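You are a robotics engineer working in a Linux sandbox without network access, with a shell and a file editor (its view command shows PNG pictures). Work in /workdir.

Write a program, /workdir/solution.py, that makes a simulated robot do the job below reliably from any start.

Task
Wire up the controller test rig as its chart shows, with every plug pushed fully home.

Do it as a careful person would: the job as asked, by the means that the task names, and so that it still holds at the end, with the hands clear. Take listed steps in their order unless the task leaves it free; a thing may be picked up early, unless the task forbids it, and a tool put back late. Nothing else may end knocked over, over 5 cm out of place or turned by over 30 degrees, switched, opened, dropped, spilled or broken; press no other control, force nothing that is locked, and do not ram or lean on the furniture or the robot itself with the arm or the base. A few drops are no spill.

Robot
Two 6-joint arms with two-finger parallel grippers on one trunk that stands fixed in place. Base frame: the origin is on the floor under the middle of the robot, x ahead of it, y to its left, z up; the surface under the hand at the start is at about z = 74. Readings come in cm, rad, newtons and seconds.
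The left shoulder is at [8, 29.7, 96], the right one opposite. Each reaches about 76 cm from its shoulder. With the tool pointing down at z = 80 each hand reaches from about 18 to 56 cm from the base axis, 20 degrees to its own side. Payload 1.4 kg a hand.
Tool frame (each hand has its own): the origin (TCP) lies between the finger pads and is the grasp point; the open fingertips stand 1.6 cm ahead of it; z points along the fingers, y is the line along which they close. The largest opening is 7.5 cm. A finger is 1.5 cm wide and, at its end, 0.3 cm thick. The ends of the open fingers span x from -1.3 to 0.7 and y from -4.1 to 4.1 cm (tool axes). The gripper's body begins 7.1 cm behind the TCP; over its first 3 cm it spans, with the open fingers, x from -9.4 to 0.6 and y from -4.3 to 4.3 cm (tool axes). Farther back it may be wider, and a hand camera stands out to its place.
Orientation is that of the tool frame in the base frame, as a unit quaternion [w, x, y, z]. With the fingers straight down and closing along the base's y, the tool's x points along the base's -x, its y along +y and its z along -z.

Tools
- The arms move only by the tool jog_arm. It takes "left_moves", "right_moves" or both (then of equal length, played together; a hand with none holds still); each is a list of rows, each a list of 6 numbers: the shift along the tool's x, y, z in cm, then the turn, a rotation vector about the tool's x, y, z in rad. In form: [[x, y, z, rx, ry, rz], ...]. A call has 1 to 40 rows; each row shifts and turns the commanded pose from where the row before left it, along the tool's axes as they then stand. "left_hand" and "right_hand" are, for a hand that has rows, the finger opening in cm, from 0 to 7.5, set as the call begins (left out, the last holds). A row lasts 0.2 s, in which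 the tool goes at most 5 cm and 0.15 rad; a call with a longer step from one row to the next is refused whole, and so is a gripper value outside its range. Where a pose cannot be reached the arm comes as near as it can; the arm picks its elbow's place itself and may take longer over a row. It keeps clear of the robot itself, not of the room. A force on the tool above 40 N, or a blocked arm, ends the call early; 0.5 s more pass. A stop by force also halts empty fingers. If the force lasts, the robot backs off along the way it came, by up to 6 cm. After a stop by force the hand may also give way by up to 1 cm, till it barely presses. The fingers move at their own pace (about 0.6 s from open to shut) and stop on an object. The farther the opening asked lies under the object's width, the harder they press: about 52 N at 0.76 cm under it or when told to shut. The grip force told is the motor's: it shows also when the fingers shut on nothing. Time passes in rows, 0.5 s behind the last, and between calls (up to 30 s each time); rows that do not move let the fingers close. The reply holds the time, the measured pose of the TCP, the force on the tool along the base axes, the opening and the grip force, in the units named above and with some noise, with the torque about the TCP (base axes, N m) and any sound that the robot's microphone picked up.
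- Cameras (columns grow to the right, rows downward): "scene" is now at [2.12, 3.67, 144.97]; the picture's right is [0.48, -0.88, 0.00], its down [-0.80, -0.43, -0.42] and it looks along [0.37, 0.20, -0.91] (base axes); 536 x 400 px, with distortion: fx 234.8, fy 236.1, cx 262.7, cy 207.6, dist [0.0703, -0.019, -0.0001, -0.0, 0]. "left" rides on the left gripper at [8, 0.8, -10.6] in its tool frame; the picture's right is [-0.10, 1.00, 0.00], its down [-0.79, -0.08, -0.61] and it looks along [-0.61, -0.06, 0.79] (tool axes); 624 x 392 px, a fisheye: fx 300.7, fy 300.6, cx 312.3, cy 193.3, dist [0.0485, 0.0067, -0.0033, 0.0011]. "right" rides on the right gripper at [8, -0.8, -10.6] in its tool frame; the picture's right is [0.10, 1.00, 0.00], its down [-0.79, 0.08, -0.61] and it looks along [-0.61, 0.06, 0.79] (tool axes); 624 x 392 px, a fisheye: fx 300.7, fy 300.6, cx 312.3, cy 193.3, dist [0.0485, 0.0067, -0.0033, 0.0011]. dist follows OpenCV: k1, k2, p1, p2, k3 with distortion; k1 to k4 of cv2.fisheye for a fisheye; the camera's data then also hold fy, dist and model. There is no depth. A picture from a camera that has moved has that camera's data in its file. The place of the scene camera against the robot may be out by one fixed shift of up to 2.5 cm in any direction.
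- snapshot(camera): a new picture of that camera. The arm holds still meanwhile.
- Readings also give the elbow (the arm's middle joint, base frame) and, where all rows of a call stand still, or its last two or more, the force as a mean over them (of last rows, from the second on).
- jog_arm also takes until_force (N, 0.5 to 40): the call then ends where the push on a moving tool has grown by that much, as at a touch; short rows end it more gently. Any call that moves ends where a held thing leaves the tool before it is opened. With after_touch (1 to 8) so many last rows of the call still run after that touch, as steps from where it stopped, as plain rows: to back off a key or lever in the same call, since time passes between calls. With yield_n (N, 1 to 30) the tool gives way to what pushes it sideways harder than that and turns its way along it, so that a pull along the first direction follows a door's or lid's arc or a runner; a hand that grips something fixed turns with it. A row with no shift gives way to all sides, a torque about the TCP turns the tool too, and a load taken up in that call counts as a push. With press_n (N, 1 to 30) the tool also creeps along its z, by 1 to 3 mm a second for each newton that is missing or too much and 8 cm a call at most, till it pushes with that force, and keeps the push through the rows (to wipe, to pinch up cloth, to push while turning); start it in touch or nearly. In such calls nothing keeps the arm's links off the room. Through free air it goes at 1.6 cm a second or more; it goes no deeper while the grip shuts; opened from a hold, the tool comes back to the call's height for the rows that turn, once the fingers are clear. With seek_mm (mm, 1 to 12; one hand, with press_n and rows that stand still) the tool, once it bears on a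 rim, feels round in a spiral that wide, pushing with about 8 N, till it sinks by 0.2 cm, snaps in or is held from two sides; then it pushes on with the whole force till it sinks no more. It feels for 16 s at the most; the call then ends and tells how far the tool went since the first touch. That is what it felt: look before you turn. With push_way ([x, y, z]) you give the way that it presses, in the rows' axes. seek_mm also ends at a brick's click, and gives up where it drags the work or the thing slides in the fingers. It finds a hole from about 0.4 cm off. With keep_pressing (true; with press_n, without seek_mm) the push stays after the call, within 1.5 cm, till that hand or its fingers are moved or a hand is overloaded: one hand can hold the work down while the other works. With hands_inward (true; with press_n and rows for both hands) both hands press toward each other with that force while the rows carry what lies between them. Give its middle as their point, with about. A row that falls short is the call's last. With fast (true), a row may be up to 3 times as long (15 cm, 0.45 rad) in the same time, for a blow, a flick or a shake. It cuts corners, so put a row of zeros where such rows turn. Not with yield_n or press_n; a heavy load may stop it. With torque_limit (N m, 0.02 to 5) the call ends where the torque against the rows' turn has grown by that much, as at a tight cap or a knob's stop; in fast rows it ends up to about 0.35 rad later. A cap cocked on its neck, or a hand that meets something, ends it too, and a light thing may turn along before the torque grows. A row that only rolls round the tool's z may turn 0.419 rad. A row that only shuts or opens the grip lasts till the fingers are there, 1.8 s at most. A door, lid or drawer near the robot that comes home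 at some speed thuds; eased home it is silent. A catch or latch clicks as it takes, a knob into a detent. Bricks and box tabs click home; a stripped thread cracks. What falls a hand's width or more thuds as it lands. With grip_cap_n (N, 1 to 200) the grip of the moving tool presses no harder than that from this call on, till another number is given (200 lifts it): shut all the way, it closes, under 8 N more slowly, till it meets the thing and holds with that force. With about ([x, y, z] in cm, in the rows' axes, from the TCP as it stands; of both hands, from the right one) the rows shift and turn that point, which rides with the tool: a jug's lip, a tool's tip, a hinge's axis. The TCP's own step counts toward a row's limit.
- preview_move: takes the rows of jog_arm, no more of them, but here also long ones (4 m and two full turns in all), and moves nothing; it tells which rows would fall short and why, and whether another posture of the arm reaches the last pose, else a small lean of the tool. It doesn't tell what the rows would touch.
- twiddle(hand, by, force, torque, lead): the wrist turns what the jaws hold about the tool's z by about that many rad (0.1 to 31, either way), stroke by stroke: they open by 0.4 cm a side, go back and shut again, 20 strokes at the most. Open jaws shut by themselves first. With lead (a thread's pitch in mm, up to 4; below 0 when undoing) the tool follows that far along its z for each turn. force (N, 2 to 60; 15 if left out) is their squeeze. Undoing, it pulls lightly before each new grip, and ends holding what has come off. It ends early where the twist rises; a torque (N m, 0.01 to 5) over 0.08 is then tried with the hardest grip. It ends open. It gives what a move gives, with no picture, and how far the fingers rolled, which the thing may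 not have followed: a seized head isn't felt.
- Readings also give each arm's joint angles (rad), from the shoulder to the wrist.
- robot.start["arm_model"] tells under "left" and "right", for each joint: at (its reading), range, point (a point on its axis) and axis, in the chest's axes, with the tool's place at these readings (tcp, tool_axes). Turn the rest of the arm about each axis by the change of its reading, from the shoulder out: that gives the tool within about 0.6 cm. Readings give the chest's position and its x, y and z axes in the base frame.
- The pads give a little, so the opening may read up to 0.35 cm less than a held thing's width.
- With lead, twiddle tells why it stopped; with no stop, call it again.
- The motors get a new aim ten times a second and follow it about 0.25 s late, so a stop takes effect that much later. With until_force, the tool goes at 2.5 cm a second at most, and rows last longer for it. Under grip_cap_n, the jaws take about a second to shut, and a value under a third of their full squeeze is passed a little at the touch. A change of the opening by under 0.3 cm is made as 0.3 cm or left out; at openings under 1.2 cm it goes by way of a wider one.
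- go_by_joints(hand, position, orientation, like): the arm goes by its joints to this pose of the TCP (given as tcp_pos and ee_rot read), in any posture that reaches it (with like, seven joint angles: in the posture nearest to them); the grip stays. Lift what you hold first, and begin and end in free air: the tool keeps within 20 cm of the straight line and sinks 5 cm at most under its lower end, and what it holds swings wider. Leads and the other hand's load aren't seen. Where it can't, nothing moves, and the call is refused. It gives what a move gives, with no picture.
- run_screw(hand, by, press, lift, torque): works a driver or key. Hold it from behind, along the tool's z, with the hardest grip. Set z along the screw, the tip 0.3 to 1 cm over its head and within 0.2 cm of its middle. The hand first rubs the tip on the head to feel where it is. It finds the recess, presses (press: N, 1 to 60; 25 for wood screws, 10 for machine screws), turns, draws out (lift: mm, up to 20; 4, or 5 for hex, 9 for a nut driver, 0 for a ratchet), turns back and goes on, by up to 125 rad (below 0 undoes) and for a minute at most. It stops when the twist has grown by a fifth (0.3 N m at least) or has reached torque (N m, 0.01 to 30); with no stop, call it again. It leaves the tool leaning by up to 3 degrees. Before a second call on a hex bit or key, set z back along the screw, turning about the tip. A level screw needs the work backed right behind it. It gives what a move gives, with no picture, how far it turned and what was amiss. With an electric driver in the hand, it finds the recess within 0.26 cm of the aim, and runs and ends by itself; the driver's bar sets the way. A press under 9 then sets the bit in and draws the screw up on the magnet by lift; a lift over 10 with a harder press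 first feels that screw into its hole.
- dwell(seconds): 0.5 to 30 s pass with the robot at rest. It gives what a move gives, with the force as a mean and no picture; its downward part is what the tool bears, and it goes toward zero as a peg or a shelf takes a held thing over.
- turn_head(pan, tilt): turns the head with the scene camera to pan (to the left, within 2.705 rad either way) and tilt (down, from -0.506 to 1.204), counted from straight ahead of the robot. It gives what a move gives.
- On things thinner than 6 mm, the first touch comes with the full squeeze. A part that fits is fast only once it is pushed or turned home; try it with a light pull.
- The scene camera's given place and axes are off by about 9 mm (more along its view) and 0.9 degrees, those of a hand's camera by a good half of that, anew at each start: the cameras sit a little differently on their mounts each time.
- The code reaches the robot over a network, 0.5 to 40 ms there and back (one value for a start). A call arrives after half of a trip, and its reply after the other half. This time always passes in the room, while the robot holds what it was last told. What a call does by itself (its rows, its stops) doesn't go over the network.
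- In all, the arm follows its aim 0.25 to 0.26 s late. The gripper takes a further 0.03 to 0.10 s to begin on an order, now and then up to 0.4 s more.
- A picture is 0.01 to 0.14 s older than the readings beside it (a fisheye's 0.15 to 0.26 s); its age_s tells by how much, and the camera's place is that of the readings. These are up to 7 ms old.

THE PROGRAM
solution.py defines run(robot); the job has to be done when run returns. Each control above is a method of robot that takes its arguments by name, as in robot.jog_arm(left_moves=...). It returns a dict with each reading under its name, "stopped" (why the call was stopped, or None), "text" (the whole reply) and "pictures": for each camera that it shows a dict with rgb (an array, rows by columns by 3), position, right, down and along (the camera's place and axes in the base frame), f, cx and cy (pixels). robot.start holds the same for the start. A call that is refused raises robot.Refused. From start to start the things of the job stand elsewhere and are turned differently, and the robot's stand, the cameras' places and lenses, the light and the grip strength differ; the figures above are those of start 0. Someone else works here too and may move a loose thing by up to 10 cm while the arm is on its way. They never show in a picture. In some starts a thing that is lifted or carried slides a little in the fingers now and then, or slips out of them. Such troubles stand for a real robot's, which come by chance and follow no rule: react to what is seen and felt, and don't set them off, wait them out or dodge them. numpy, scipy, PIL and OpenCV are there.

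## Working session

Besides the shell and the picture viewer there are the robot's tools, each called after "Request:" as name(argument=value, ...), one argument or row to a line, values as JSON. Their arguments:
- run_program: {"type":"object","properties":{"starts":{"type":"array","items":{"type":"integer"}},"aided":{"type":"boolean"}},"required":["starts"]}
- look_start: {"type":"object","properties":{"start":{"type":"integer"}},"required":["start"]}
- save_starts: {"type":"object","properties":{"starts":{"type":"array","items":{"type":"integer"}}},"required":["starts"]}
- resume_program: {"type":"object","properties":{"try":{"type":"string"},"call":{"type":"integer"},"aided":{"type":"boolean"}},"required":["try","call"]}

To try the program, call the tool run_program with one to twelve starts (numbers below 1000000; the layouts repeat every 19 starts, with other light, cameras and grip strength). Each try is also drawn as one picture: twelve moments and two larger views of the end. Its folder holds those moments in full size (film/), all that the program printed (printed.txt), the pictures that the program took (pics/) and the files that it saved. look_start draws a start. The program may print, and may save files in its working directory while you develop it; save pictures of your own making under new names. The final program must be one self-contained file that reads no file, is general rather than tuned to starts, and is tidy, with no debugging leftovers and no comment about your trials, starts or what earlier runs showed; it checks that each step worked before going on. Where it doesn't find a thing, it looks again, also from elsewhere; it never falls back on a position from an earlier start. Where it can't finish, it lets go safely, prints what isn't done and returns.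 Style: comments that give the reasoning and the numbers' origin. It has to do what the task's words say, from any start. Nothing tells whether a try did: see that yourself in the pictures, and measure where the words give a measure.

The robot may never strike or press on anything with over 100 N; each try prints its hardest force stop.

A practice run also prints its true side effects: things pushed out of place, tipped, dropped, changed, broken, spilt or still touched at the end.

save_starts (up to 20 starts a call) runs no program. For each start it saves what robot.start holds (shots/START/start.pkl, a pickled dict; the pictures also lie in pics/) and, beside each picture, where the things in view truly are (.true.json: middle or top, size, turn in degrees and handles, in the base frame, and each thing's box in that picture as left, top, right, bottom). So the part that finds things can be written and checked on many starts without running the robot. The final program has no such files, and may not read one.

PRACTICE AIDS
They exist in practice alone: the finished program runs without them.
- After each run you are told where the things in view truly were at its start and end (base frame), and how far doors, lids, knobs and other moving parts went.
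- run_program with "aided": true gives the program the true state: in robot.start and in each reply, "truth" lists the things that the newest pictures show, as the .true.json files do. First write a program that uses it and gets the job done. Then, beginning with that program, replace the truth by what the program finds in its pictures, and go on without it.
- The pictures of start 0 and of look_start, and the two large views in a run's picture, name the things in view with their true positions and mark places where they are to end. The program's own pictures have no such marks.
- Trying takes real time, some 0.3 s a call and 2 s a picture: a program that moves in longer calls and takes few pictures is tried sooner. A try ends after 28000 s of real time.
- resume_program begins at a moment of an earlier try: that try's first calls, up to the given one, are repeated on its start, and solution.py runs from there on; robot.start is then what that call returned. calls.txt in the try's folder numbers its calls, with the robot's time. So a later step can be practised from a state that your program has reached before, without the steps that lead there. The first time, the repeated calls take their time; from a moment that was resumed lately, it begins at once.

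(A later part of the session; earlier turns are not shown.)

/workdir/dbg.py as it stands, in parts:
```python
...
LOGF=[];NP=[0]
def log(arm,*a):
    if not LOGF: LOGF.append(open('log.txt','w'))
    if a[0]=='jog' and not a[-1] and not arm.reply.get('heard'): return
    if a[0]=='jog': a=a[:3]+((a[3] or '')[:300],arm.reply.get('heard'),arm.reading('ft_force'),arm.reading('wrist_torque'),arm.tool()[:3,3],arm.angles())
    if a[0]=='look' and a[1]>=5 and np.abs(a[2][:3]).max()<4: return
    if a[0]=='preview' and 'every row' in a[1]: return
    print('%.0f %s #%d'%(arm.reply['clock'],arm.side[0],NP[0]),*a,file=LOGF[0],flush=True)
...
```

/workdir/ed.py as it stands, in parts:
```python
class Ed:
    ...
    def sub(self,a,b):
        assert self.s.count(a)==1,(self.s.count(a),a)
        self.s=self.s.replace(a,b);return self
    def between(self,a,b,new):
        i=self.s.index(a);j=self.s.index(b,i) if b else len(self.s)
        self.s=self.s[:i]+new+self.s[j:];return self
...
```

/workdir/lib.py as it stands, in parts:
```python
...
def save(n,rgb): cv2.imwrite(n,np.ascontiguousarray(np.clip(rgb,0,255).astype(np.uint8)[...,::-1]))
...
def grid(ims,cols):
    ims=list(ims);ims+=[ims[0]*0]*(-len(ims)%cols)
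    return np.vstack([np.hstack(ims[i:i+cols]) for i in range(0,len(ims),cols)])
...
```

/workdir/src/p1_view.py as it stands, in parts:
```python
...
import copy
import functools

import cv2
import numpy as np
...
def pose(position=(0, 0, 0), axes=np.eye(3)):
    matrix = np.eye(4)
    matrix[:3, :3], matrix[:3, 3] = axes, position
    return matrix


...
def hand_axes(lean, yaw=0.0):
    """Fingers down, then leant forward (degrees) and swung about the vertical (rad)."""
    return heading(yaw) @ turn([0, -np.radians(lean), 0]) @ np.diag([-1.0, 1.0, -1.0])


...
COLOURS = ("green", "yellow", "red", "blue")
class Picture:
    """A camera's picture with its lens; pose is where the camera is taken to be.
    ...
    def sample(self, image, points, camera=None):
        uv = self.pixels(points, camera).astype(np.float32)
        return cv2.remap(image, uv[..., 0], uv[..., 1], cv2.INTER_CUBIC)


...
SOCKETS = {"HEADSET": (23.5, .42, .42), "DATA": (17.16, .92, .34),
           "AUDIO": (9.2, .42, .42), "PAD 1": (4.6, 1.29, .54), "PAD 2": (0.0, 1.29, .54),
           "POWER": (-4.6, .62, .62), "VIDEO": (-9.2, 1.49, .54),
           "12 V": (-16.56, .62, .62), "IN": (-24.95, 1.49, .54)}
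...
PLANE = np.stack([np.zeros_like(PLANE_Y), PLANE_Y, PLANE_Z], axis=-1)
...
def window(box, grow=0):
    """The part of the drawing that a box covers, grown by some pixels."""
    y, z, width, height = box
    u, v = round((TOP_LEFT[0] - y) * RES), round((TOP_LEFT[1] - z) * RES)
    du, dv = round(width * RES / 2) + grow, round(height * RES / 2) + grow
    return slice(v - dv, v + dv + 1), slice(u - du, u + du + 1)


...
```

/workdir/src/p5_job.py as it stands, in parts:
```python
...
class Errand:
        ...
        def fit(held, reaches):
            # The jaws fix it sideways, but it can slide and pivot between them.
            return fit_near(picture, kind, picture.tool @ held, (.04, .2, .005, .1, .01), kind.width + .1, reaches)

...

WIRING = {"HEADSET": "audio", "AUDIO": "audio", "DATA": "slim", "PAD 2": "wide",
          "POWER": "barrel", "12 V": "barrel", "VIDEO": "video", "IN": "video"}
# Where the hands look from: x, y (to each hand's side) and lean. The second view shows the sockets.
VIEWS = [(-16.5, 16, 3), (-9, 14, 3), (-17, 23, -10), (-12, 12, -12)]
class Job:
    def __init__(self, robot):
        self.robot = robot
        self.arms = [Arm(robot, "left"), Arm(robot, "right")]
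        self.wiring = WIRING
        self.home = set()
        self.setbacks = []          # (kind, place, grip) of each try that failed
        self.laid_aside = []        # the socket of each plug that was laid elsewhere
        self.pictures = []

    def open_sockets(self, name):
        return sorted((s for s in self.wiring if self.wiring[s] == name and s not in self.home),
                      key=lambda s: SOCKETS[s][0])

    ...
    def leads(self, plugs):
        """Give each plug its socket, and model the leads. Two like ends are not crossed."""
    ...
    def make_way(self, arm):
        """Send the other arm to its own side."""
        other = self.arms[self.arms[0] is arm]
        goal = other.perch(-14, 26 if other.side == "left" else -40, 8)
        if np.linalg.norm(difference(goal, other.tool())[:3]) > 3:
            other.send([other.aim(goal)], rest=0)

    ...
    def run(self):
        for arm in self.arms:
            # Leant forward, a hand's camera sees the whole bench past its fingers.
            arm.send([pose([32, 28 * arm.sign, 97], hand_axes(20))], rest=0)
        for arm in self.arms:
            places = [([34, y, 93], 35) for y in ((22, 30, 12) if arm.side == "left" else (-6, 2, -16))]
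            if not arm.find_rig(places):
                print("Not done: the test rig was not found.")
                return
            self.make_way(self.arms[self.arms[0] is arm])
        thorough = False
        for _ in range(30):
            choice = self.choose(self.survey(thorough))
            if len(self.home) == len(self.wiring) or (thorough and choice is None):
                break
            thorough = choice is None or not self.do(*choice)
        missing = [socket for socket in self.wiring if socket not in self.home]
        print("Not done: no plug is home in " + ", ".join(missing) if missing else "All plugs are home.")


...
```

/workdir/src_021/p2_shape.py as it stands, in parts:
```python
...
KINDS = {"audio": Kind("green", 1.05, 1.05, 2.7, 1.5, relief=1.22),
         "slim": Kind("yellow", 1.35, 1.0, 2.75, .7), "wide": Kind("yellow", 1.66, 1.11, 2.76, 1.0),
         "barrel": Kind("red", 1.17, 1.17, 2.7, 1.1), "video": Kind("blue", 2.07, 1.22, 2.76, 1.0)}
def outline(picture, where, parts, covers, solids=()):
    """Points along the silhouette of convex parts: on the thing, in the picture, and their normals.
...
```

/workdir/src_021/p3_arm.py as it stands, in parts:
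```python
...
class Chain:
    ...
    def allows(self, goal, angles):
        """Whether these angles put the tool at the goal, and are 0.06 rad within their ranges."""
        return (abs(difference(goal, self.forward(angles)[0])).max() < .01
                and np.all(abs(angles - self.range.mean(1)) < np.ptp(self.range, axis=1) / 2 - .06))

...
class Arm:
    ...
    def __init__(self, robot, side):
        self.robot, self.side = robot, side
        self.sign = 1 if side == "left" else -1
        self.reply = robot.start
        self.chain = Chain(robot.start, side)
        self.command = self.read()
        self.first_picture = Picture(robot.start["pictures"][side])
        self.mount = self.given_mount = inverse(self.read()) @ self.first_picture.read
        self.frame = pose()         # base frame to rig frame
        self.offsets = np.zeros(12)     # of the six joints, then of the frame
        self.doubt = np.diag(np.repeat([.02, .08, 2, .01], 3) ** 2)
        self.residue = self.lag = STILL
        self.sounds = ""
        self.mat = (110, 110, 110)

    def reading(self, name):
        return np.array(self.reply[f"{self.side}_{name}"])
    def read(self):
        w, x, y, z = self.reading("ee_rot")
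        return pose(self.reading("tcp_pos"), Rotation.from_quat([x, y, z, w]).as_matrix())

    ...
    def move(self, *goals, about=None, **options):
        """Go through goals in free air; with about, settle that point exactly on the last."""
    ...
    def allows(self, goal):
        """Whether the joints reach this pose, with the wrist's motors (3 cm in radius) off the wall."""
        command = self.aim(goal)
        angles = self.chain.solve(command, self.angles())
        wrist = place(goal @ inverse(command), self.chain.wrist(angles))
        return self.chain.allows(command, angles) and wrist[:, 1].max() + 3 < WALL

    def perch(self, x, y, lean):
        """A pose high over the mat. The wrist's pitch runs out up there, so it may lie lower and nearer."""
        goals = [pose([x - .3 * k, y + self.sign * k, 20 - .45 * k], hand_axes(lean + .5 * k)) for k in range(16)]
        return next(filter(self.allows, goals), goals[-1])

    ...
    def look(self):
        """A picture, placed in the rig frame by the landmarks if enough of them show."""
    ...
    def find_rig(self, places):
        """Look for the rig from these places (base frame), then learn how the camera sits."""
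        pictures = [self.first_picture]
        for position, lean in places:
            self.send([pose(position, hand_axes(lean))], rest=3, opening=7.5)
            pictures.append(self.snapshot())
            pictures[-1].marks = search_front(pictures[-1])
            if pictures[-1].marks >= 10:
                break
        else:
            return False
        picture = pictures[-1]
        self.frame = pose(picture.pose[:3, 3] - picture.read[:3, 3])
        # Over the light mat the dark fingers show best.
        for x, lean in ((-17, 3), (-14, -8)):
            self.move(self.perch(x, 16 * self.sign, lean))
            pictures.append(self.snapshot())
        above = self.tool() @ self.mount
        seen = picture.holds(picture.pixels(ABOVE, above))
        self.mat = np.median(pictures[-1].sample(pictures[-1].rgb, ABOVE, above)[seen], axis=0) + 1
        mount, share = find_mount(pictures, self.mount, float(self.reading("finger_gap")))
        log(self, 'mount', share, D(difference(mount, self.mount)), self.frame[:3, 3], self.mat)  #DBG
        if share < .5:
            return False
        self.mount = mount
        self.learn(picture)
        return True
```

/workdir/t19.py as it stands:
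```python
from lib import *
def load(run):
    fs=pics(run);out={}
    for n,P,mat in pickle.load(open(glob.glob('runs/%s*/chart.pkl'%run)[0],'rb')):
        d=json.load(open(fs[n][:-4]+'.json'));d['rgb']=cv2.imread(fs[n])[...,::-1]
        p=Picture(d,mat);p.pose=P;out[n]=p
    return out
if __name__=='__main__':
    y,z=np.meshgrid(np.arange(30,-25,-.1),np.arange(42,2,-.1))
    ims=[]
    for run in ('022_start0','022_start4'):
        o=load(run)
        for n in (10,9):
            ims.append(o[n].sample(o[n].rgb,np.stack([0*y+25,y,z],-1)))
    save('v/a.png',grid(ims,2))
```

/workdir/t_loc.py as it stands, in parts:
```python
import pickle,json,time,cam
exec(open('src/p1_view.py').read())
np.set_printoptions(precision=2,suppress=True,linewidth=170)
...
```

View /workdir/v/a.png

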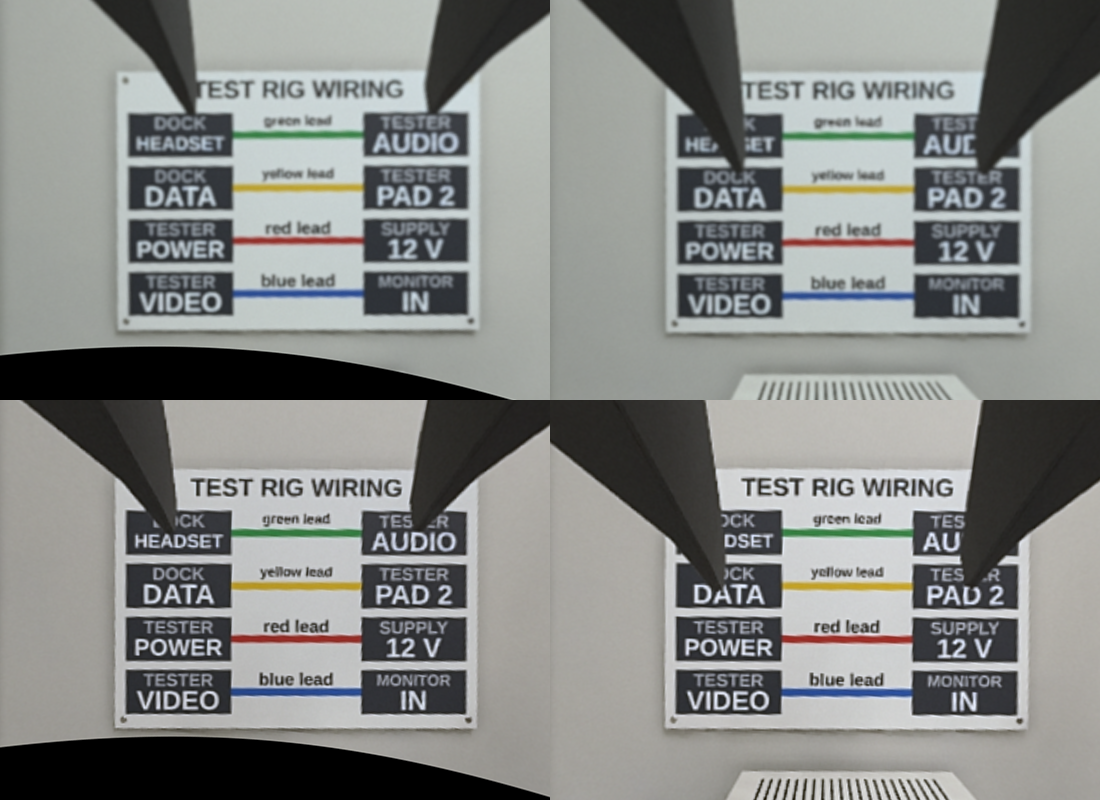

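```bash
cd /workdir && cat > src/p2b_chart.py <<'E'


# ---------------------------------------------------------------- the chart
# It hangs on the wall behind the rig. Each row has a line in a lead's colour between two
# dark boxes. The lower word in a box is printed like the label over the socket that it names.

BACK_WALL = np.stack(np.meshgrid(25, np.arange(35, -30, -.1), np.arange(48, 2, -.1), indexing="ij"), -1)[0].swapaxes(0, 1)


def word(patch):
    """The word on a plain patch at a standard size and contrast: a product of two is their correlation."""
    ink = abs(patch - np.median(patch[[0, -1]]))
    moments = cv2.moments(np.maximum(ink - .35 * ink.max(), 0) + 1e-6)
    u, v = (moments[mean] / moments["m00"] + np.sqrt(moments[spread] / moments["m00"]) * np.linspace(-2, 2, count)
            for mean, spread, count in (("m10", "mu20", 80), ("m01", "mu02", 20)))
    ink = map_coordinates(ink, np.meshgrid(v, u, indexing="ij"), order=1).ravel()
    return (ink - ink.mean()) / (np.linalg.norm(ink - ink.mean()) + 1e-6)


def chart_row(picture, colour):
    """The two words at the ends of the longest thin line of a colour; none if there is no such line."""
    shown = (picture.sample(picture.leads[colour], BACK_WALL) > .5).astype(np.uint8)
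    _, _, boxes, middles = cv2.connectedComponentsWithStats(shown)
    lines = [(width, *middle) for (_, _, width, height, _), middle in zip(boxes, middles) if width > max(60, 6 * height)]
    if not lines:
        return []
    length, u, v = max(lines)
    # In lengths of the line: a box is 0.8 wide, and its lower word lies within 0.16 under the line.
    grey = picture.sample(picture.grey, BACK_WALL)
    return [word(cv2.getRectSubPix(grey, (round(.76 * length), round(.165 * length)),
                                   (u + side * .9 * length, v + .075 * length))) for side in (-1, 1)]


def read_chart(chart, front):
    """The kind of plug for each socket that the chart names; None unless every row is read beyond doubt."""
    labels = {socket: word(front.sample(front.grey, PLANE[window((y, 1.82, 4.5, 1.4))]))
              for socket, (y, *_) in SOCKETS.items()}
    wiring = {}
    for colour in COLOURS:
        words = chart_row(chart, colour)
        if not words:
            return None
        fitting = [socket for socket, name in TAKES.items() if KINDS[name].colour == colour]
        for seen in words:
            ranked = sorted(((seen @ labels[socket], socket) for socket in fitting), reverse=True)
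            print(colour, ' '.join('%s %.2f' % (s, seen @ labels[s]) for s in labels))  #DBG
            wiring[ranked[0][1]] = TAKES[ranked[0][1]]
    return wiring


TAKES = {"HEADSET": "audio", "AUDIO": "audio", "DATA": "slim", "PAD 1": "wide", "PAD 2": "wide",
         "POWER": "barrel", "12 V": "barrel", "VIDEO": "video", "IN": "video"}
E
cat > t20.py <<'E'
from t19 import *
for run in ('022_start0','022_start4'):
    o=load(run)
    print(run,read_chart(o[10],o[7]))
    ims=[]
    front=o[7]
    labels=[word(front.sample(front.grey, PLANE[window((y, 1.82, 4.5, 1.4))])) for y,*_ in SOCKETS.values()]
    ws=[w for c in COLOURS for w in chart_row(o[10],c)]
    ims=[cv2.resize(np.repeat((w.reshape(20,80)*2500+100)[...,None],3,2),None,fx=3,fy=3) for w in labels+ws]
    save('v/a.png' if run[-1]=='0' else 'v/b.png',grid(ims,3))
E
python t20.py
```

```text
green HEADSET 0.69 DATA 0.47 AUDIO 0.56 PAD 1 0.30 PAD 2 0.35 POWER 0.57 VIDEO 0.43 12 V 0.36 IN 0.43
green HEADSET 0.42 DATA 0.38 AUDIO 0.57 PAD 1 0.23 PAD 2 0.23 POWER 0.40 VIDEO 0.29 12 V 0.29 IN 0.43
yellow HEADSET 0.36 DATA 0.47 AUDIO 0.37 PAD 1 0.07 PAD 2 0.26 POWER 0.39 VIDEO 0.30 12 V 0.37 IN 0.40
yellow HEADSET 0.47 DATA 0.34 AUDIO 0.38 PAD 1 0.32 PAD 2 0.35 POWER 0.40 VIDEO 0.44 12 V 0.27 IN 0.38
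red HEADSET 0.39 DATA 0.42 AUDIO 0.37 PAD 1 0.20 PAD 2 0.21 POWER 0.49 VIDEO 0.34 12 V 0.33 IN 0.48
red HEADSET 0.35 DATA 0.38 AUDIO 0.27 PAD 1 0.17 PAD 2 0.25 POWER 0.26 VIDEO 0.25 12 V 0.39 IN 0.38
blue HEADSET 0.31 DATA 0.40 AUDIO 0.31 PAD 1 0.25 PAD 2 0.26 POWER 0.32 VIDEO 0.40 12 V 0.27 IN 0.42
blue HEADSET 0.27 DATA 0.27 AUDIO 0.17 PAD 1 0.39 PAD 2 0.34 POWER 0.24 VIDEO 0.32 12 V 0.10 IN 0.38
022_start0 {'HEADSET': 'audio', 'AUDIO': 'audio', 'DATA': 'slim', 'PAD 2': 'wide', 'POWER': 'barrel', '12 V': 'barrel', 'IN': 'video'}
green HEADSET 0.64 DATA 0.31 AUDIO 0.37 PAD 1 0.33 PAD 2 0.35 POWER 0.48 VIDEO 0.38 12 V 0.32 IN 0.33
green HEADSET 0.44 DATA 0.37 AUDIO 0.50 PAD 1 0.30 PAD 2 0.29 POWER 0.32 VIDEO 0.43 12 V 0.27 IN 0.33
yellow HEADSET 0.33 DATA 0.81 AUDIO 0.34 PAD 1 0.21 PAD 2 0.26 POWER 0.17 VIDEO 0.31 12 V 0.29 IN 0.28
yellow HEADSET 0.30 DATA 0.34 AUDIO 0.28 PAD 1 0.17 PAD 2 0.38 POWER 0.11 VIDEO 0.36 12 V 0.25 IN 0.32
red HEADSET 0.43 DATA 0.40 AUDIO 0.32 PAD 1 0.29 PAD 2 0.34 POWER 0.50 VIDEO 0.39 12 V 0.24 IN 0.33
red HEADSET 0.37 DATA 0.32 AUDIO 0.31 PAD 1 0.18 PAD 2 0.17 POWER 0.27 VIDEO 0.27 12 V 0.45 IN 0.42
blue HEADSET 0.26 DATA 0.26 AUDIO 0.31 PAD 1 0.34 PAD 2 0.30 POWER 0.27 VIDEO 0.77 12 V 0.21 IN 0.29
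blue HEADSET 0.44 DATA 0.46 AUDIO 0.37 PAD 1 0.19 PAD 2 0.27 POWER 0.27 VIDEO 0.35 12 V 0.54 IN 0.64
022_start4 {'HEADSET': 'audio', 'AUDIO': 'audio', 'DATA': 'slim', 'PAD 2': 'wide', 'POWER': 'barrel', '12 V': 'barrel', 'VIDEO': 'video', 'IN': 'video'}
```

View /workdir/v/a.png

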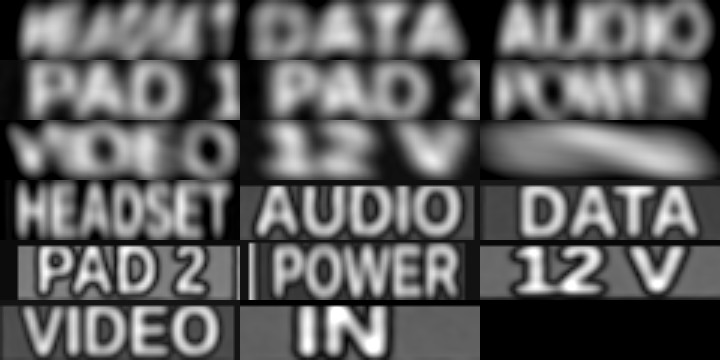

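```bash
cd /workdir && cat > src/p2b_chart.py <<'E'


# ---------------------------------------------------------------- the chart
# It hangs on the wall behind the rig. Each row has a line in a lead's colour between two
# dark boxes. The lower word in a box is printed like the label over the socket that it names.

# The kind of plug that each socket's mouth is shaped for.
TAKES = {"HEADSET": "audio", "AUDIO": "audio", "DATA": "slim", "PAD 1": "wide", "PAD 2": "wide",
         "POWER": "barrel", "12 V": "barrel", "VIDEO": "video", "IN": "video"}
WALL_Y, WALL_Z = np.meshgrid(np.arange(35, -30, -.1), np.arange(48, 2, -.1))
BACK_WALL = np.stack([np.full_like(WALL_Y, 25), WALL_Y, WALL_Z], axis=-1)


def label(pictures, socket):
    """The label over a socket as light ink on a dark ground, from the nearest of these pictures."""
    y = SOCKETS[socket][0]
    picture = min(pictures, key=lambda picture: abs(picture.pose[1, 3] - y))
    patch = picture.sample(picture.grey, PLANE[window((y, 1.82, 4.4, 1.2))])
    ink = abs(patch - np.median(patch[[0, -1]]))
    columns = np.flatnonzero(ink.max(0) > .4 * ink.max())
    return ink[:, max(0, columns.min(initial=30) - 3):columns.max(initial=60) + 4]


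def chart_row(picture, colour):
    """The boxes at both ends of the longest thin line of a colour, each at a range of sizes."""
    shown = (picture.sample(picture.leads[colour], BACK_WALL) > .5).astype(np.uint8)
    _, _, boxes, middles = cv2.connectedComponentsWithStats(shown)
    lines = [(width, *middle) for (_, _, width, height, _), middle in zip(boxes, middles)
             if width > max(60, 6 * height)]
    if not lines:
        return []
    length, u, v = max(lines)
    grey = cv2.GaussianBlur(picture.sample(picture.grey, BACK_WALL), (0, 0), 1)
    # In lengths of the line, a box is 0.8 wide and its lower word lies 0.07 under the line.
    patches = [cv2.getRectSubPix(grey, (length, length // 3), (u + side * .9 * length, v + .07 * length))
               for side in (-1, 1)]
    return [[cv2.resize(patch, None, fx=size / length, fy=size / length) for size in np.geomspace(100, 175, 30)]
            for patch in patches]


def read_chart(chart, fronts):
    """The kind of plug for each socket that the chart names; None unless all rows are read beyond doubt."""
    wiring = {}
    for colour in COLOURS:
        kinds = {name for name, kind in KINDS.items() if kind.colour == colour}
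        labels = {socket: label(fronts, socket) for socket in TAKES if TAKES[socket] in kinds}
        boxes = [{socket: max(cv2.matchTemplate(patch, ink, cv2.TM_CCOEFF_NORMED).max() for patch in sizes)
                  for socket, ink in labels.items()} for sizes in chart_row(chart, colour)]
        if not boxes:
            return None
        log(None, 'chart', colour, *(' '.join('%s %.2f' % item for item in box.items()) + ' |' for box in boxes))  #DBG
        left, right = boxes
        readings = sorted((max(left[a] + right[b], left[b] + right[a]), a, b)
                          for a, b in itertools.combinations(labels, 2) if {TAKES[a], TAKES[b]} == kinds)
        # A wrong digit costs about 0.1 of correlation.
        if len(readings) > 1 and (readings[-1][0] < 1.2 or readings[-1][0] - readings[-2][0] < .04):
            return None
        wiring.update((socket, TAKES[socket]) for socket in readings[-1][1:])
    return wiring
E
python - <<'E'
from ed import Ed
Ed('src/p1_view.py').sub('import functools\n','import functools\nimport itertools\n').save()
Ed('src/p3_arm.py').sub('''        picture = pictures[-1]
        self.frame =''','''        picture = self.front = pictures[-1]
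        self.frame =''').sub('''        self.mat = (110, 110, 110)
''','''        self.mat = (110, 110, 110)
        self.front = None           # the picture in which the rig was found
''').save()
e=Ed('src/p5_job.py')
e.between('WIRING = {','# Where the hands look from','')
e.sub("self.wiring = WIRING\n","self.wiring = None          # the kind of plug for each socket that the chart names\n")
e.sub('''    def open_sockets(self''','''    def read_wiring(self):
        """Read the chart, from more places if need be.

        With the hand nearly level and its fingers shut, the camera sees it whole under their tips.
        """
        for x, y, z, lean in ((-7, 3, 24, 74), (-3, 0, 22, 72), (-10, 8, 22, 78), (-8, -4, 22, 70)):
            for arm in self.arms:
                goal = pose([x, y, z], hand_axes(lean))
                if self.wiring is None and arm.allows(goal):
                    self.make_way(arm)
                    with contextlib.suppress(Trouble):
                        arm.move(arm.perch(-13, y, 35), opening=0)
                        fronts = [other.front for other in self.arms] + [arm.look()]
                        arm.move(goal)
                        self.wiring = read_chart(arm.look(), fronts)

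    def open_sockets(self''')
e.sub('''        thorough = False
        for _ in range(30):''','''        self.read_wiring()
        if self.wiring is None:
            print("Not done: the chart could not be read.")
            return
        thorough = False
        for _ in range(30):''')
e.save()
Ed('dbg.py').sub("    if a[0]=='jog' and not a[-1]","    if arm is None: return print('0 - #0',*a,file=LOGF[0],flush=True)\n    if a[0]=='jog' and not a[-1]").save()
E
cat > exp.py <<'E'
def run(robot):
    import pickle
    global read_chart
    _rc=read_chart
    def read_chart(chart,fronts):
        for p in [chart]+fronts: p.__dict__.pop('leads',None)
        pickle.dump([{k:(v.astype(np.float16) if k in('rgb','grey') else v) for k,v in p.__dict__.items()} for p in [chart]+fronts],open('chart.pkl','wb'))
        r=_rc(chart,fronts);print(r and list(r));return r
    Job.survey=lambda s,t:[]
    Job.choose=lambda s,p:None
    Job(robot).run()
E
./build.sh exp.py
```

```text
1707 solution.py
```

Request:
run_program(
  starts=[1,4,7,12],
)

```text
start 1: the program ran to its end; ended at 67 s after 48 calls; force stops 0; side effects: none; picture: runs/023_start1/film.png
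truly, at the start (base frame, cm): green lead middle [25.5, 30.7, 74.2]; green audio plug middle [35.4, 37.0, 74.5], turned -79.0 degrees; green audio plug middle [37.5, 28.1, 74.5], turned -83.0 degrees; yellow lead middle [26.3, 27.6, 74.3]; yellow slim data plug middle [36.4, 32.9, 74.5], turned -85.0 degrees; yellow wide data plug middle [37.7, 23.8, 74.5], turned -87.0 degrees; red lead middle [26.4, 10.6, 74.2]; red barrel plug middle [34.0, 19.6, 74.6], turned -64.0 degrees; red barrel plug middle [38.1, 11.4, 74.6], turned -64.0 degrees; blue lead middle [24.4, -4.3, 74.2]; blue video plug middle [34.1, 2.4, 74.6], turned -79.0 degrees; blue video plug middle [35.9, -6.7, 74.6], turned -79.0 degrees; door lever middle [8.9, 57.2, 102.1], turned to -0.0 degrees (shut 0.0, open 40.0); stick module carton middle [37.0, -23.6, 75.0], turned -90.0 degrees; battery carton middle [46.0, -23.6, 74.9], turned -90.0 degrees; spares box left side middle [29.0, -32.2, 74.1], turned to 0.0 degrees (shut 90.0, open 0.0)
truly, at the end (base frame, cm): green lead middle [25.5, 30.7, 74.2]; green audio plug middle [35.4, 37.0, 74.5], turned -79.0 degrees; green audio plug middle [37.5, 28.1, 74.5], turned -83.0 degrees; yellow lead middle [26.3, 27.6, 74.3]; yellow slim data plug middle [36.4, 32.9, 74.5], turned -85.0 degrees; yellow wide data plug middle [37.7, 23.8, 74.5], turned -87.0 degrees; red lead middle [26.4, 10.6, 74.2]; red barrel plug middle [34.0, 19.6, 74.6], turned -64.0 degrees; red barrel plug middle [38.1, 11.4, 74.6], turned -64.0 degrees; blue lead middle [24.4, -4.3, 74.2]; blue video plug middle [34.1, 2.4, 74.6], turned -79.0 degrees; blue video plug middle [35.9, -6.7, 74.6], turned -79.0 degrees; door lever middle [8.9, 57.2, 102.1], turned to -0.0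 degrees (shut 0.0, open 40.0)
truly, parts that move: door lever turns from 0 (shut) to 40 (open) degrees: -0 at the start, -0 to -0 on the way, -0 at the end; spares box left side turns from 90 (shut) to 0 (open) degrees: 0 at the start, 0 to 0 on the way, 0 at the end; spares box left back ear turns from 90 (shut) to 0 (open) degrees: 0 at the start, 0 to 0 on the way, 0 at the end; spares box left front ear turns from 90 (shut) to 0 (open) degrees: -0 at the start, -0 to -0 on the way, -0 at the end
None
None
None
None
None
None
Not done: the chart could not be read.

start 4: the program ran to its end; ended at 42 s after 32 calls; force stops 0; side effects: none; picture: runs/023_start4/film.png
truly, at the start (base frame, cm): green lead middle [31.5, 30.4, 74.2]; green audio plug middle [37.9, 40.6, 74.5], turned -54.0 degrees; green audio plug middle [43.2, 33.1, 74.5], turned -55.0 degrees; yellow lead middle [37.2, 18.3, 74.2]; yellow slim data plug middle [46.4, 25.5, 74.5], turned -76.0 degrees; yellow wide data plug middle [48.8, 16.6, 74.5], turned -75.0 degrees; red lead middle [31.1, 13.6, 74.4]; red barrel plug middle [39.7, 20.8, 74.6], turned -75.0 degrees; red barrel plug middle [43.3, 12.6, 74.6], turned -75.0 degrees; blue lead middle [34.8, -2.6, 74.2]; blue video plug middle [43.3, 5.5, 74.6], turned -69.0 degrees; blue video plug middle [46.6, -3.1, 74.6], turned -69.0 degrees; door lever middle [13.9, 62.2, 102.1], turned to -0.0 degrees (shut 0.0, open 40.0); stick module carton middle [42.0, -18.6, 75.0], turned -90.0 degrees; spares box left front ear middle [25.5, -27.2, 74.1], turned to -0.0 degrees (shut 90.0, open 0.0); spares box left side middle [34.0, -27.2, 74.1], turned to 0.0 degrees (shut 90.0, open 0.0)
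truly, at the end (base frame, cm): green lead middle [31.5, 30.4, 74.2]; green audio plug middle [37.9, 40.6, 74.5], turned -54.0 degrees; green audio plug middle [43.2, 33.1, 74.5], turned -55.0 degrees; yellow lead middle [37.2, 18.3, 74.2]; yellow slim data plug middle [46.4, 25.5, 74.5], turned -76.0 degrees; yellow wide data plug middle [48.8, 16.6, 74.5], turned -75.0 degrees; red lead middle [31.1, 13.6, 74.4]; red barrel plug middle [39.7, 20.8, 74.6], turned -75.0 degrees; red barrel plug middle [43.3, 12.6, 74.6], turned -75.0 degrees; blue lead middle [34.8, -2.6, 74.2]; blue video plug middle [43.3, 5.5, 74.6], turned -69.0 degrees; blue video plug middle [46.6, -3.1, 74.6], turned -69.0 degrees; stick module carton middle [42.0, -18.6, 75.0], turned -90.0 degrees; battery carton middle [51.0, -18.6, 74.9], turned -90.0 degrees; spares box left back ear middle [42.3, -27.2, 74.1], turned to 0.0 degrees (shut 90.0, open 0.0); spares box left side middle [34.0, -27.2, 74.1], turned to 0.0 degrees (shut 90.0, open 0.0)
truly, parts that move: door lever turns from 0 (shut) to 40 (open) degrees: -0 at the start, -0 to -0 on the way, -0 at the end; spares box left front ear turns from 90 (shut) to 0 (open) degrees: -0 at the start, -0 to -0 on the way, -0 at the end; spares box left side turns from 90 (shut) to 0 (open) degrees: 0 at the start, 0 to 0 on the way, 0 at the end; spares box left back ear turns from 90 (shut) to 0 (open) degrees: 0 at the start, 0 to 0 on the way, 0 at the end
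None
None
None
['HEADSET', 'AUDIO', 'DATA', 'PAD 2', 'POWER', '12 V', 'VIDEO', 'IN']
Not done: no plug is home in HEADSET, AUDIO, DATA, PAD 2, POWER, 12 V, VIDEO, IN

start 7: the program ran to its end; ended at 82 s after 55 calls; force stops 0; side effects: none; picture: runs/023_start7/film.png
truly, at the start (base frame, cm): green lead middle [24.9, 29.1, 74.2]; green audio plug middle [36.7, 26.4, 74.5], turned -125.0 degrees; green audio plug middle [31.4, 18.9, 74.5], turned -125.0 degrees; yellow lead middle [29.1, 10.0, 74.3]; yellow slim data plug middle [40.7, 11.8, 74.5], turned -104.0 degrees; yellow wide data plug middle [38.4, 2.8, 74.5], turned -103.0 degrees; red lead middle [29.0, 1.1, 74.2]; red barrel plug middle [39.0, 7.4, 74.6], turned -83.0 degrees; red barrel plug middle [40.5, -1.7, 74.6], turned -81.0 degrees; blue lead middle [25.9, -12.3, 74.2]; blue video plug middle [37.6, -10.9, 74.6], turned -106.0 degrees; blue video plug middle [35.1, -19.7, 74.6], turned -106.0 degrees; spares box left side middle [29.0, -42.2, 74.1], turned to 0.0 degrees (shut 90.0, open 0.0); spares box left back ear middle [37.3, -42.2, 74.1], turned to 0.0 degrees (shut 90.0, open 0.0); spares box left front ear middle [20.5, -42.2, 74.1], turned to -0.0 degrees (shut 90.0, open 0.0); stick module carton middle [37.0, -33.6, 75.0], turned -90.0 degrees
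truly, at the end (base frame, cm): green lead middle [24.9, 29.1, 74.2]; green audio plug middle [36.7, 26.4, 74.5], turned -125.0 degrees; green audio plug middle [31.4, 18.9, 74.5], turned -125.0 degrees; yellow lead middle [29.1, 10.0, 74.3]; yellow slim data plug middle [40.7, 11.8, 74.5], turned -104.0 degrees; yellow wide data plug middle [38.4, 2.8, 74.5], turned -103.0 degrees; red lead middle [29.0, 1.1, 74.2]; red barrel plug middle [39.0, 7.4, 74.6], turned -83.0 degrees; blue lead middle [25.9, -12.3, 74.2]; blue video plug middle [37.6, -10.9, 74.6], turned -106.0 degrees; blue video plug middle [35.1, -19.7, 74.6], turned -106.0 degrees; door lever middle [8.9, 47.2, 102.1], turned to -0.0 degrees (shut 0.0, open 40.0)
truly, parts that move: spares box left side turns from 90 (shut) to 0 (open) degrees: 0 at the start, 0 to 0 on the way, 0 at the end; spares box left back ear turns from 90 (shut) to 0 (open) degrees: 0 at the start, 0 to 0 on the way, 0 at the end; spares box left front ear turns from 90 (shut) to 0 (open) degrees: -0 at the start, -0 to -0 on the way, -0 at the end; door lever turns from 0 (shut) to 40 (open) degrees: -0 at the start, -0 to -0 on the way, -0 at the end
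None
None
None
None
None
None
None
None
Not done: the chart could not be read.

start 12: the program ran to its end; ended at 29 s after 20 calls; force stops 0; side effects: none; picture: runs/023_start12/film.png
truly, at the start (base frame, cm): green lead middle [31.0, 40.4, 74.2]; green audio plug middle [38.9, 49.5, 74.5], turned -63.0 degrees; green audio plug middle [43.0, 41.3, 74.5], turned -63.0 degrees; yellow lead middle [28.6, 29.5, 74.4]; yellow slim data plug middle [39.4, 35.0, 74.5], turned -80.0 degrees; yellow wide data plug middle [39.2, 26.1, 74.5], turned -82.0 degrees; red lead middle [30.3, 20.3, 74.3]; red barrel plug middle [42.0, 18.3, 74.6], turned -121.0 degrees; red barrel plug middle [37.1, 10.8, 74.6], turned -121.0 degrees; blue lead middle [32.5, 4.7, 74.2]; blue video plug middle [43.2, 9.8, 74.6], turned -87.0 degrees; blue video plug middle [43.6, 0.6, 74.6], turned -87.0 degrees; stick module carton middle [37.0, -18.6, 75.0], turned -90.0 degrees; battery carton middle [46.0, -18.6, 74.9], turned -90.0 degrees; spares box left side middle [29.0, -27.2, 74.1], turned to 0.0 degrees (shut 90.0, open 0.0); spares box left front ear middle [20.5, -27.2, 74.1], turned to -0.0 degrees (shut 90.0, open 0.0)
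truly, at the end (base frame, cm): green lead middle [31.0, 40.4, 74.2]; green audio plug middle [38.9, 49.5, 74.5], turned -63.0 degrees; green audio plug middle [43.0, 41.3, 74.5], turned -63.0 degrees; yellow lead middle [28.6, 29.5, 74.4]; yellow slim data plug middle [39.4, 35.0, 74.5], turned -80.0 degrees; yellow wide data plug middle [39.2, 26.1, 74.5], turned -82.0 degrees; red lead middle [30.3, 20.3, 74.3]; red barrel plug middle [42.0, 18.3, 74.6], turned -121.0 degrees; red barrel plug middle [37.1, 10.8, 74.6], turned -121.0 degrees; blue lead middle [32.5, 4.7, 74.2]; blue video plug middle [43.2, 9.8, 74.6], turned -87.0 degrees; blue video plug middle [43.6, 0.6, 74.6], turned -87.0 degrees; stick module carton middle [37.0, -18.6, 75.0], turned -90.0 degrees; battery carton middle [46.0, -18.6, 74.9], turned -90.0 degrees; spares box left side middle [29.0, -27.2, 74.1], turned to 0.0 degrees (shut 90.0, open 0.0); spares box left back ear middle [37.3, -27.2, 74.1], turned to 0.0 degrees (shut 90.0, open 0.0)
truly, parts that move: spares box left side turns from 90 (shut) to 0 (open) degrees: 0 at the start, 0 to 0 on the way, 0 at the end; spares box left front ear turns from 90 (shut) to 0 (open) degrees: -0 at the start, -0 to -0 on the way, -0 at the end; spares box left back ear turns from 90 (shut) to 0 (open) degrees: 0 at the start, 0 to 0 on the way, 0 at the end
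['HEADSET', 'AUDIO', 'DATA', 'PAD 2', 'POWER', '12 V', 'VIDEO', 'IN']
Not done: no plug is home in HEADSET, AUDIO, DATA, PAD 2, POWER, 12 V, VIDEO, IN
```

```bash
cd /workdir && for s in 1 4 7 12; do echo == $s; grep -E "chart (yellow|blue|green|red)|MISS" runs/023_start$s/log.txt | head -8 | cut -c1-140; done; cat > t20.py <<'E'
from lib import *
def load(run):
    out=[]
    for d in pickle.load(open(glob.glob('runs/%s*/chart.pkl'%run)[0],'rb')):
        p=Picture.__new__(Picture);p.__dict__.update(d);p.rgb=p.rgb.astype(np.float32);p.grey=p.grey.astype(np.float32);out.append(p)
    return out
if __name__=='__main__':
    ims=[]
    for run in sys.argv[1:]:
        c,*f=load(run)
        im=c.sample(c.rgb,BACK_WALL)[100:]
        for k,s in enumerate(('DATA','PAD 1','PAD 2')):
            l=label(f,s);l=cv2.resize(l/l.max()*255,None,fx=2,fy=2);im[k*55:k*55+l.shape[0],:l.shape[1]]=l[...,None]
        ims.append(im)
    save('v/a.png',grid(ims,2))
E
python t20.py 023_start1/../023_start1 023_start4 023_start7 023_start12
```

```text
== 1
0 - #0 chart green HEADSET 0.82 AUDIO 0.78 | HEADSET 0.55 AUDIO 0.71 |
0 - #0 chart yellow DATA 0.70 PAD 1 0.44 PAD 2 0.44 | DATA 0.63 PAD 1 0.84 PAD 2 0.86 |
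34 r #9 MISS [0. 0. 0. 0. 0. 0.] [ 0.63 -2.52 -1.67 -0.28  0.03 -0.44] [-13.94  -1.66  18.17] [1.16 1.09 0.35 1.35 2.23 1.03]
0 - #0 chart green HEADSET 0.55 AUDIO 0.71 | HEADSET 0.28 AUDIO 0.37 |
0 - #0 chart yellow DATA 0.73 PAD 1 0.44 PAD 2 0.44 | DATA 0.63 PAD 1 0.86 PAD 2 0.86 |
0 - #0 chart green HEADSET 0.39 AUDIO 0.46 | HEADSET 0.30 AUDIO 0.36 |
0 - #0 chart yellow DATA 0.73 PAD 1 0.45 PAD 2 0.48 | DATA 0.62 PAD 1 0.88 PAD 2 0.87 |
0 - #0 chart green HEADSET 0.85 AUDIO 0.78 | HEADSET 0.55 AUDIO 0.71 |
== 4
0 - #0 chart green HEADSET 0.82 AUDIO 0.78 | HEADSET 0.51 AUDIO 0.69 |
0 - #0 chart yellow DATA 0.70 PAD 1 0.42 PAD 2 0.48 | DATA 0.61 PAD 1 0.85 PAD 2 0.86 |
0 - #0 chart green HEADSET 0.54 AUDIO 0.48 | HEADSET 0.39 AUDIO 0.44 |
0 - #0 chart yellow DATA 0.74 PAD 1 0.44 PAD 2 0.41 | DATA 0.67 PAD 1 0.87 PAD 2 0.88 |
0 - #0 chart green HEADSET 0.84 AUDIO 0.77 | HEADSET 0.49 AUDIO 0.71 |
0 - #0 chart yellow DATA 0.76 PAD 1 0.47 PAD 2 0.49 | DATA 0.64 PAD 1 0.83 PAD 2 0.86 |
0 - #0 chart green HEADSET 0.79 AUDIO 0.78 | HEADSET 0.44 AUDIO 0.42 |
0 - #0 chart yellow DATA 0.72 PAD 1 0.46 PAD 2 0.51 | DATA 0.67 PAD 1 0.79 PAD 2 0.86 |
== 7
0 - #0 chart green HEADSET 0.87 AUDIO 0.80 | HEADSET 0.52 AUDIO 0.72 |
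0 - #0 chart yellow DATA 0.71 PAD 1 0.45 PAD 2 0.46 | DATA 0.62 PAD 1 0.81 PAD 2 0.82 |
0 - #0 chart green HEADSET 0.88 AUDIO 0.81 | HEADSET 0.54 AUDIO 0.72 |
0 - #0 chart yellow DATA 0.73 PAD 1 0.49 PAD 2 0.51 | DATA 0.61 PAD 1 0.83 PAD 2 0.82 |
0 - #0 chart green HEADSET 0.47 AUDIO 0.52 | HEADSET 0.41 AUDIO 0.49 |
0 - #0 chart yellow DATA 0.70 PAD 1 0.47 PAD 2 0.46 | DATA 0.62 PAD 1 0.83 PAD 2 0.85 |
0 - #0 chart green HEADSET 0.28 AUDIO 0.33 | HEADSET 0.30 AUDIO 0.41 |
0 - #0 chart yellow DATA 0.74 PAD 1 0.48 PAD 2 0.45 | DATA 0.60 PAD 1 0.81 PAD 2 0.83 |
== 12
0 - #0 chart green HEADSET 0.84 AUDIO 0.81 | HEADSET 0.53 AUDIO 0.70 |
0 - #0 chart yellow DATA 0.70 PAD 1 0.44 PAD 2 0.51 | DATA 0.64 PAD 1 0.84 PAD 2 0.88 |
0 - #0 chart red POWER 0.70 12 V 0.53 | POWER 0.30 12 V 0.93 |
0 - #0 chart blue VIDEO 0.74 IN 0.51 | VIDEO 0.44 IN 0.95 |
```

View /workdir/v/a.png

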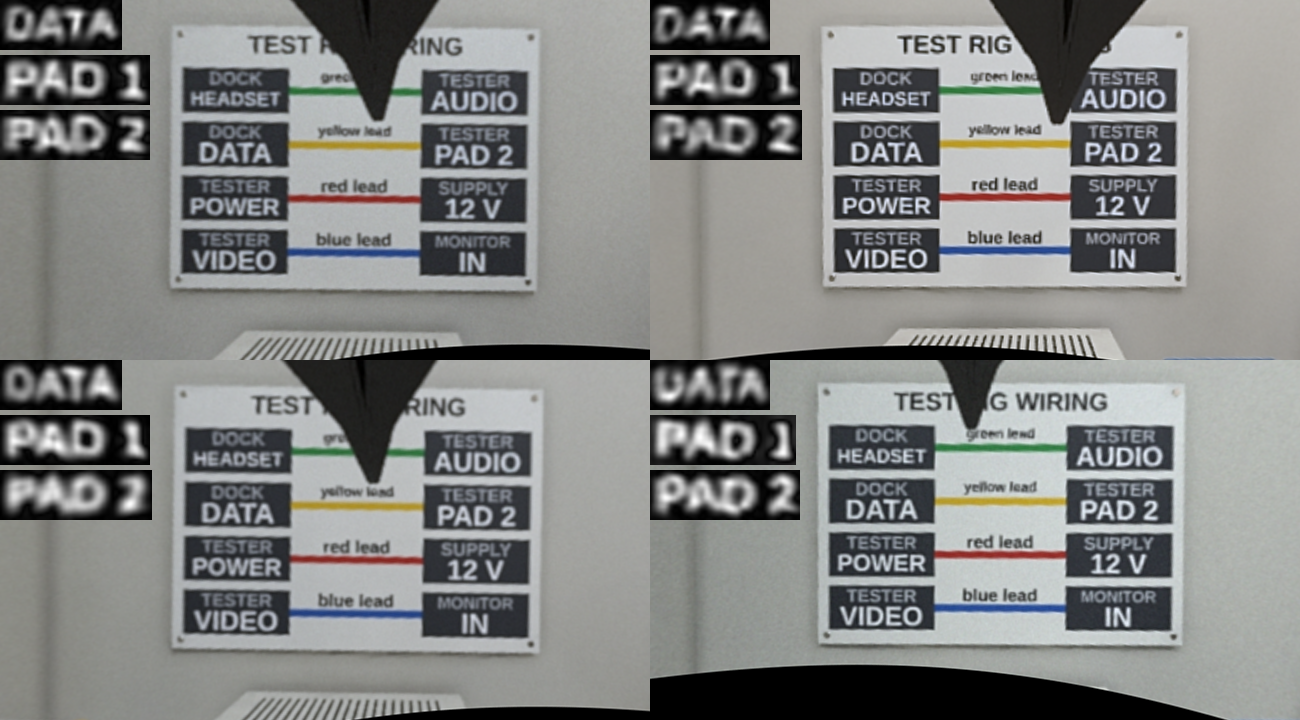

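```bash
cd /workdir && python - <<'E'
from ed import Ed
e=Ed('src/p2b_chart.py')
e.between('def label(','def chart_row','''def label(picture, socket):
    """The label over a socket as light ink on a dark ground, cut to its outline."""
    patch = picture.sample(picture.grey, PLANE[window((SOCKETS[socket][0], 1.82, 4.4, 1.3))])
    ink = abs(patch - np.median(patch[[0, -1]]))
    left, top, width, height = cv2.boundingRect(cv2.dilate((ink >= .45 * ink.max()).astype(np.uint8), np.ones((3, 5))))
    return ink[top:top + height, left:left + width]


''')
e.sub("np.geomspace(100, 175, 30)","np.geomspace(92, 175, 40)")
e.sub("grey = cv2.GaussianBlur(picture.sample(picture.grey, BACK_WALL), (0, 0), 1)","grey = picture.sample(picture.grey, BACK_WALL)")
e.between('def read_chart',None,'''def read_chart(chart, front):
    """The kind of plug for each socket that the chart names; None if a row can't be read beyond doubt.

    A lead can only join sockets that its two plugs fit. Where that leaves a choice, its row decides.
    """
    wiring = {}
    for colour in COLOURS:
        kinds = {name for name, kind in KINDS.items() if kind.colour == colour}
        pairs = [pair for pair in itertools.combinations(TAKES, 2) if {TAKES[socket] for socket in pair} == kinds]
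        if len(pairs) > 1:
            boxes = chart_row(chart, colour)
            if not boxes:
                return None
            scores = [sum(likeness(box, label(front, socket)) for box, socket in zip(boxes, pair)) for pair in pairs]
            log(None, 'chart', colour, pairs, np.round(scores, 3))  #DBG
            # The right words correlate by over 0.8 each, and a wrong digit costs about 0.1.
            second, best = np.argsort(scores)[-2:]
            if scores[best] < max(1.3, scores[second] + .04):
                return None
            pairs = [pairs[best]]
        wiring.update((socket, TAKES[socket]) for socket in pairs[0])
    return wiring
''')
e.sub('def read_chart(','''def likeness(box, ink):
    return max(cv2.matchTemplate(patch, ink, cv2.TM_CCOEFF_NORMED).max() for patch in box)


def read_chart(''')
e.sub('''TAKES = {"HEADSET": "audio", "AUDIO": "audio", "DATA": "slim", ''','''TAKES = {"HEADSET": "audio", "DATA": "slim", "AUDIO": "audio", ''').sub('''"POWER": "barrel", "12 V": "barrel", "VIDEO": "video", "IN"''','''"POWER": "barrel", "VIDEO": "video", "12 V": "barrel", "IN"''')
e.sub("scores = [sum(likeness(box, label(front, socket)) for box, socket in zip(boxes, pair)) for pair in pairs]",
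 "scores = [max(likeness(left, label(front, a)) + likeness(right, label(front, b))\n                          for left, right in (boxes, boxes[::-1])) for a, b in pairs]")
e.save()
Ed('src/p3_arm.py').sub("picture = self.front = pictures[-1]","picture = pictures[-1]").sub("        self.front = None           # the picture in which the rig was found\n","").save()
e=Ed('src/p5_job.py')
e.between('    def read_wiring(self):','    def open_sockets','''    def read_wiring(self):
        """See the sockets' labels from close by and then the chart, from more places if need be.

        With the hand nearly level and its fingers shut, the camera sees the chart whole under their tips.
        """
        for x, y, z, lean in ((-7, 3, 24, 73), (-3, 0, 22, 70), (-9, 7, 22, 70), (-6, -2, 20, 66)):
            for arm in self.arms:
                close, level = pose([-3, y, 7], hand_axes(35)), pose([x, y, z], hand_axes(lean))
                if self.wiring is None and arm.allows(close) and arm.allows(level):
                    self.make_way(arm)
                    with contextlib.suppress(Trouble):
                        arm.move(pose([-7, y, 14], hand_axes(35)), close, opening=7.5)
                        front = arm.look()
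                        arm.move(pose([-7, y, 14], hand_axes(40)), level, opening=0)
                        self.wiring = read_chart(arm.look(), front) if front.marks >= 5 else None

''')
e.save()
Ed('exp.py').sub("[chart]+fronts: p","[chart,fronts]: p").sub("[chart]+fronts]","[chart,fronts]]").save()
Ed('t20.py').sub("c,*f=","c,f=").save()
E
./build.sh exp.py
```

```text
1712 solution.py
```

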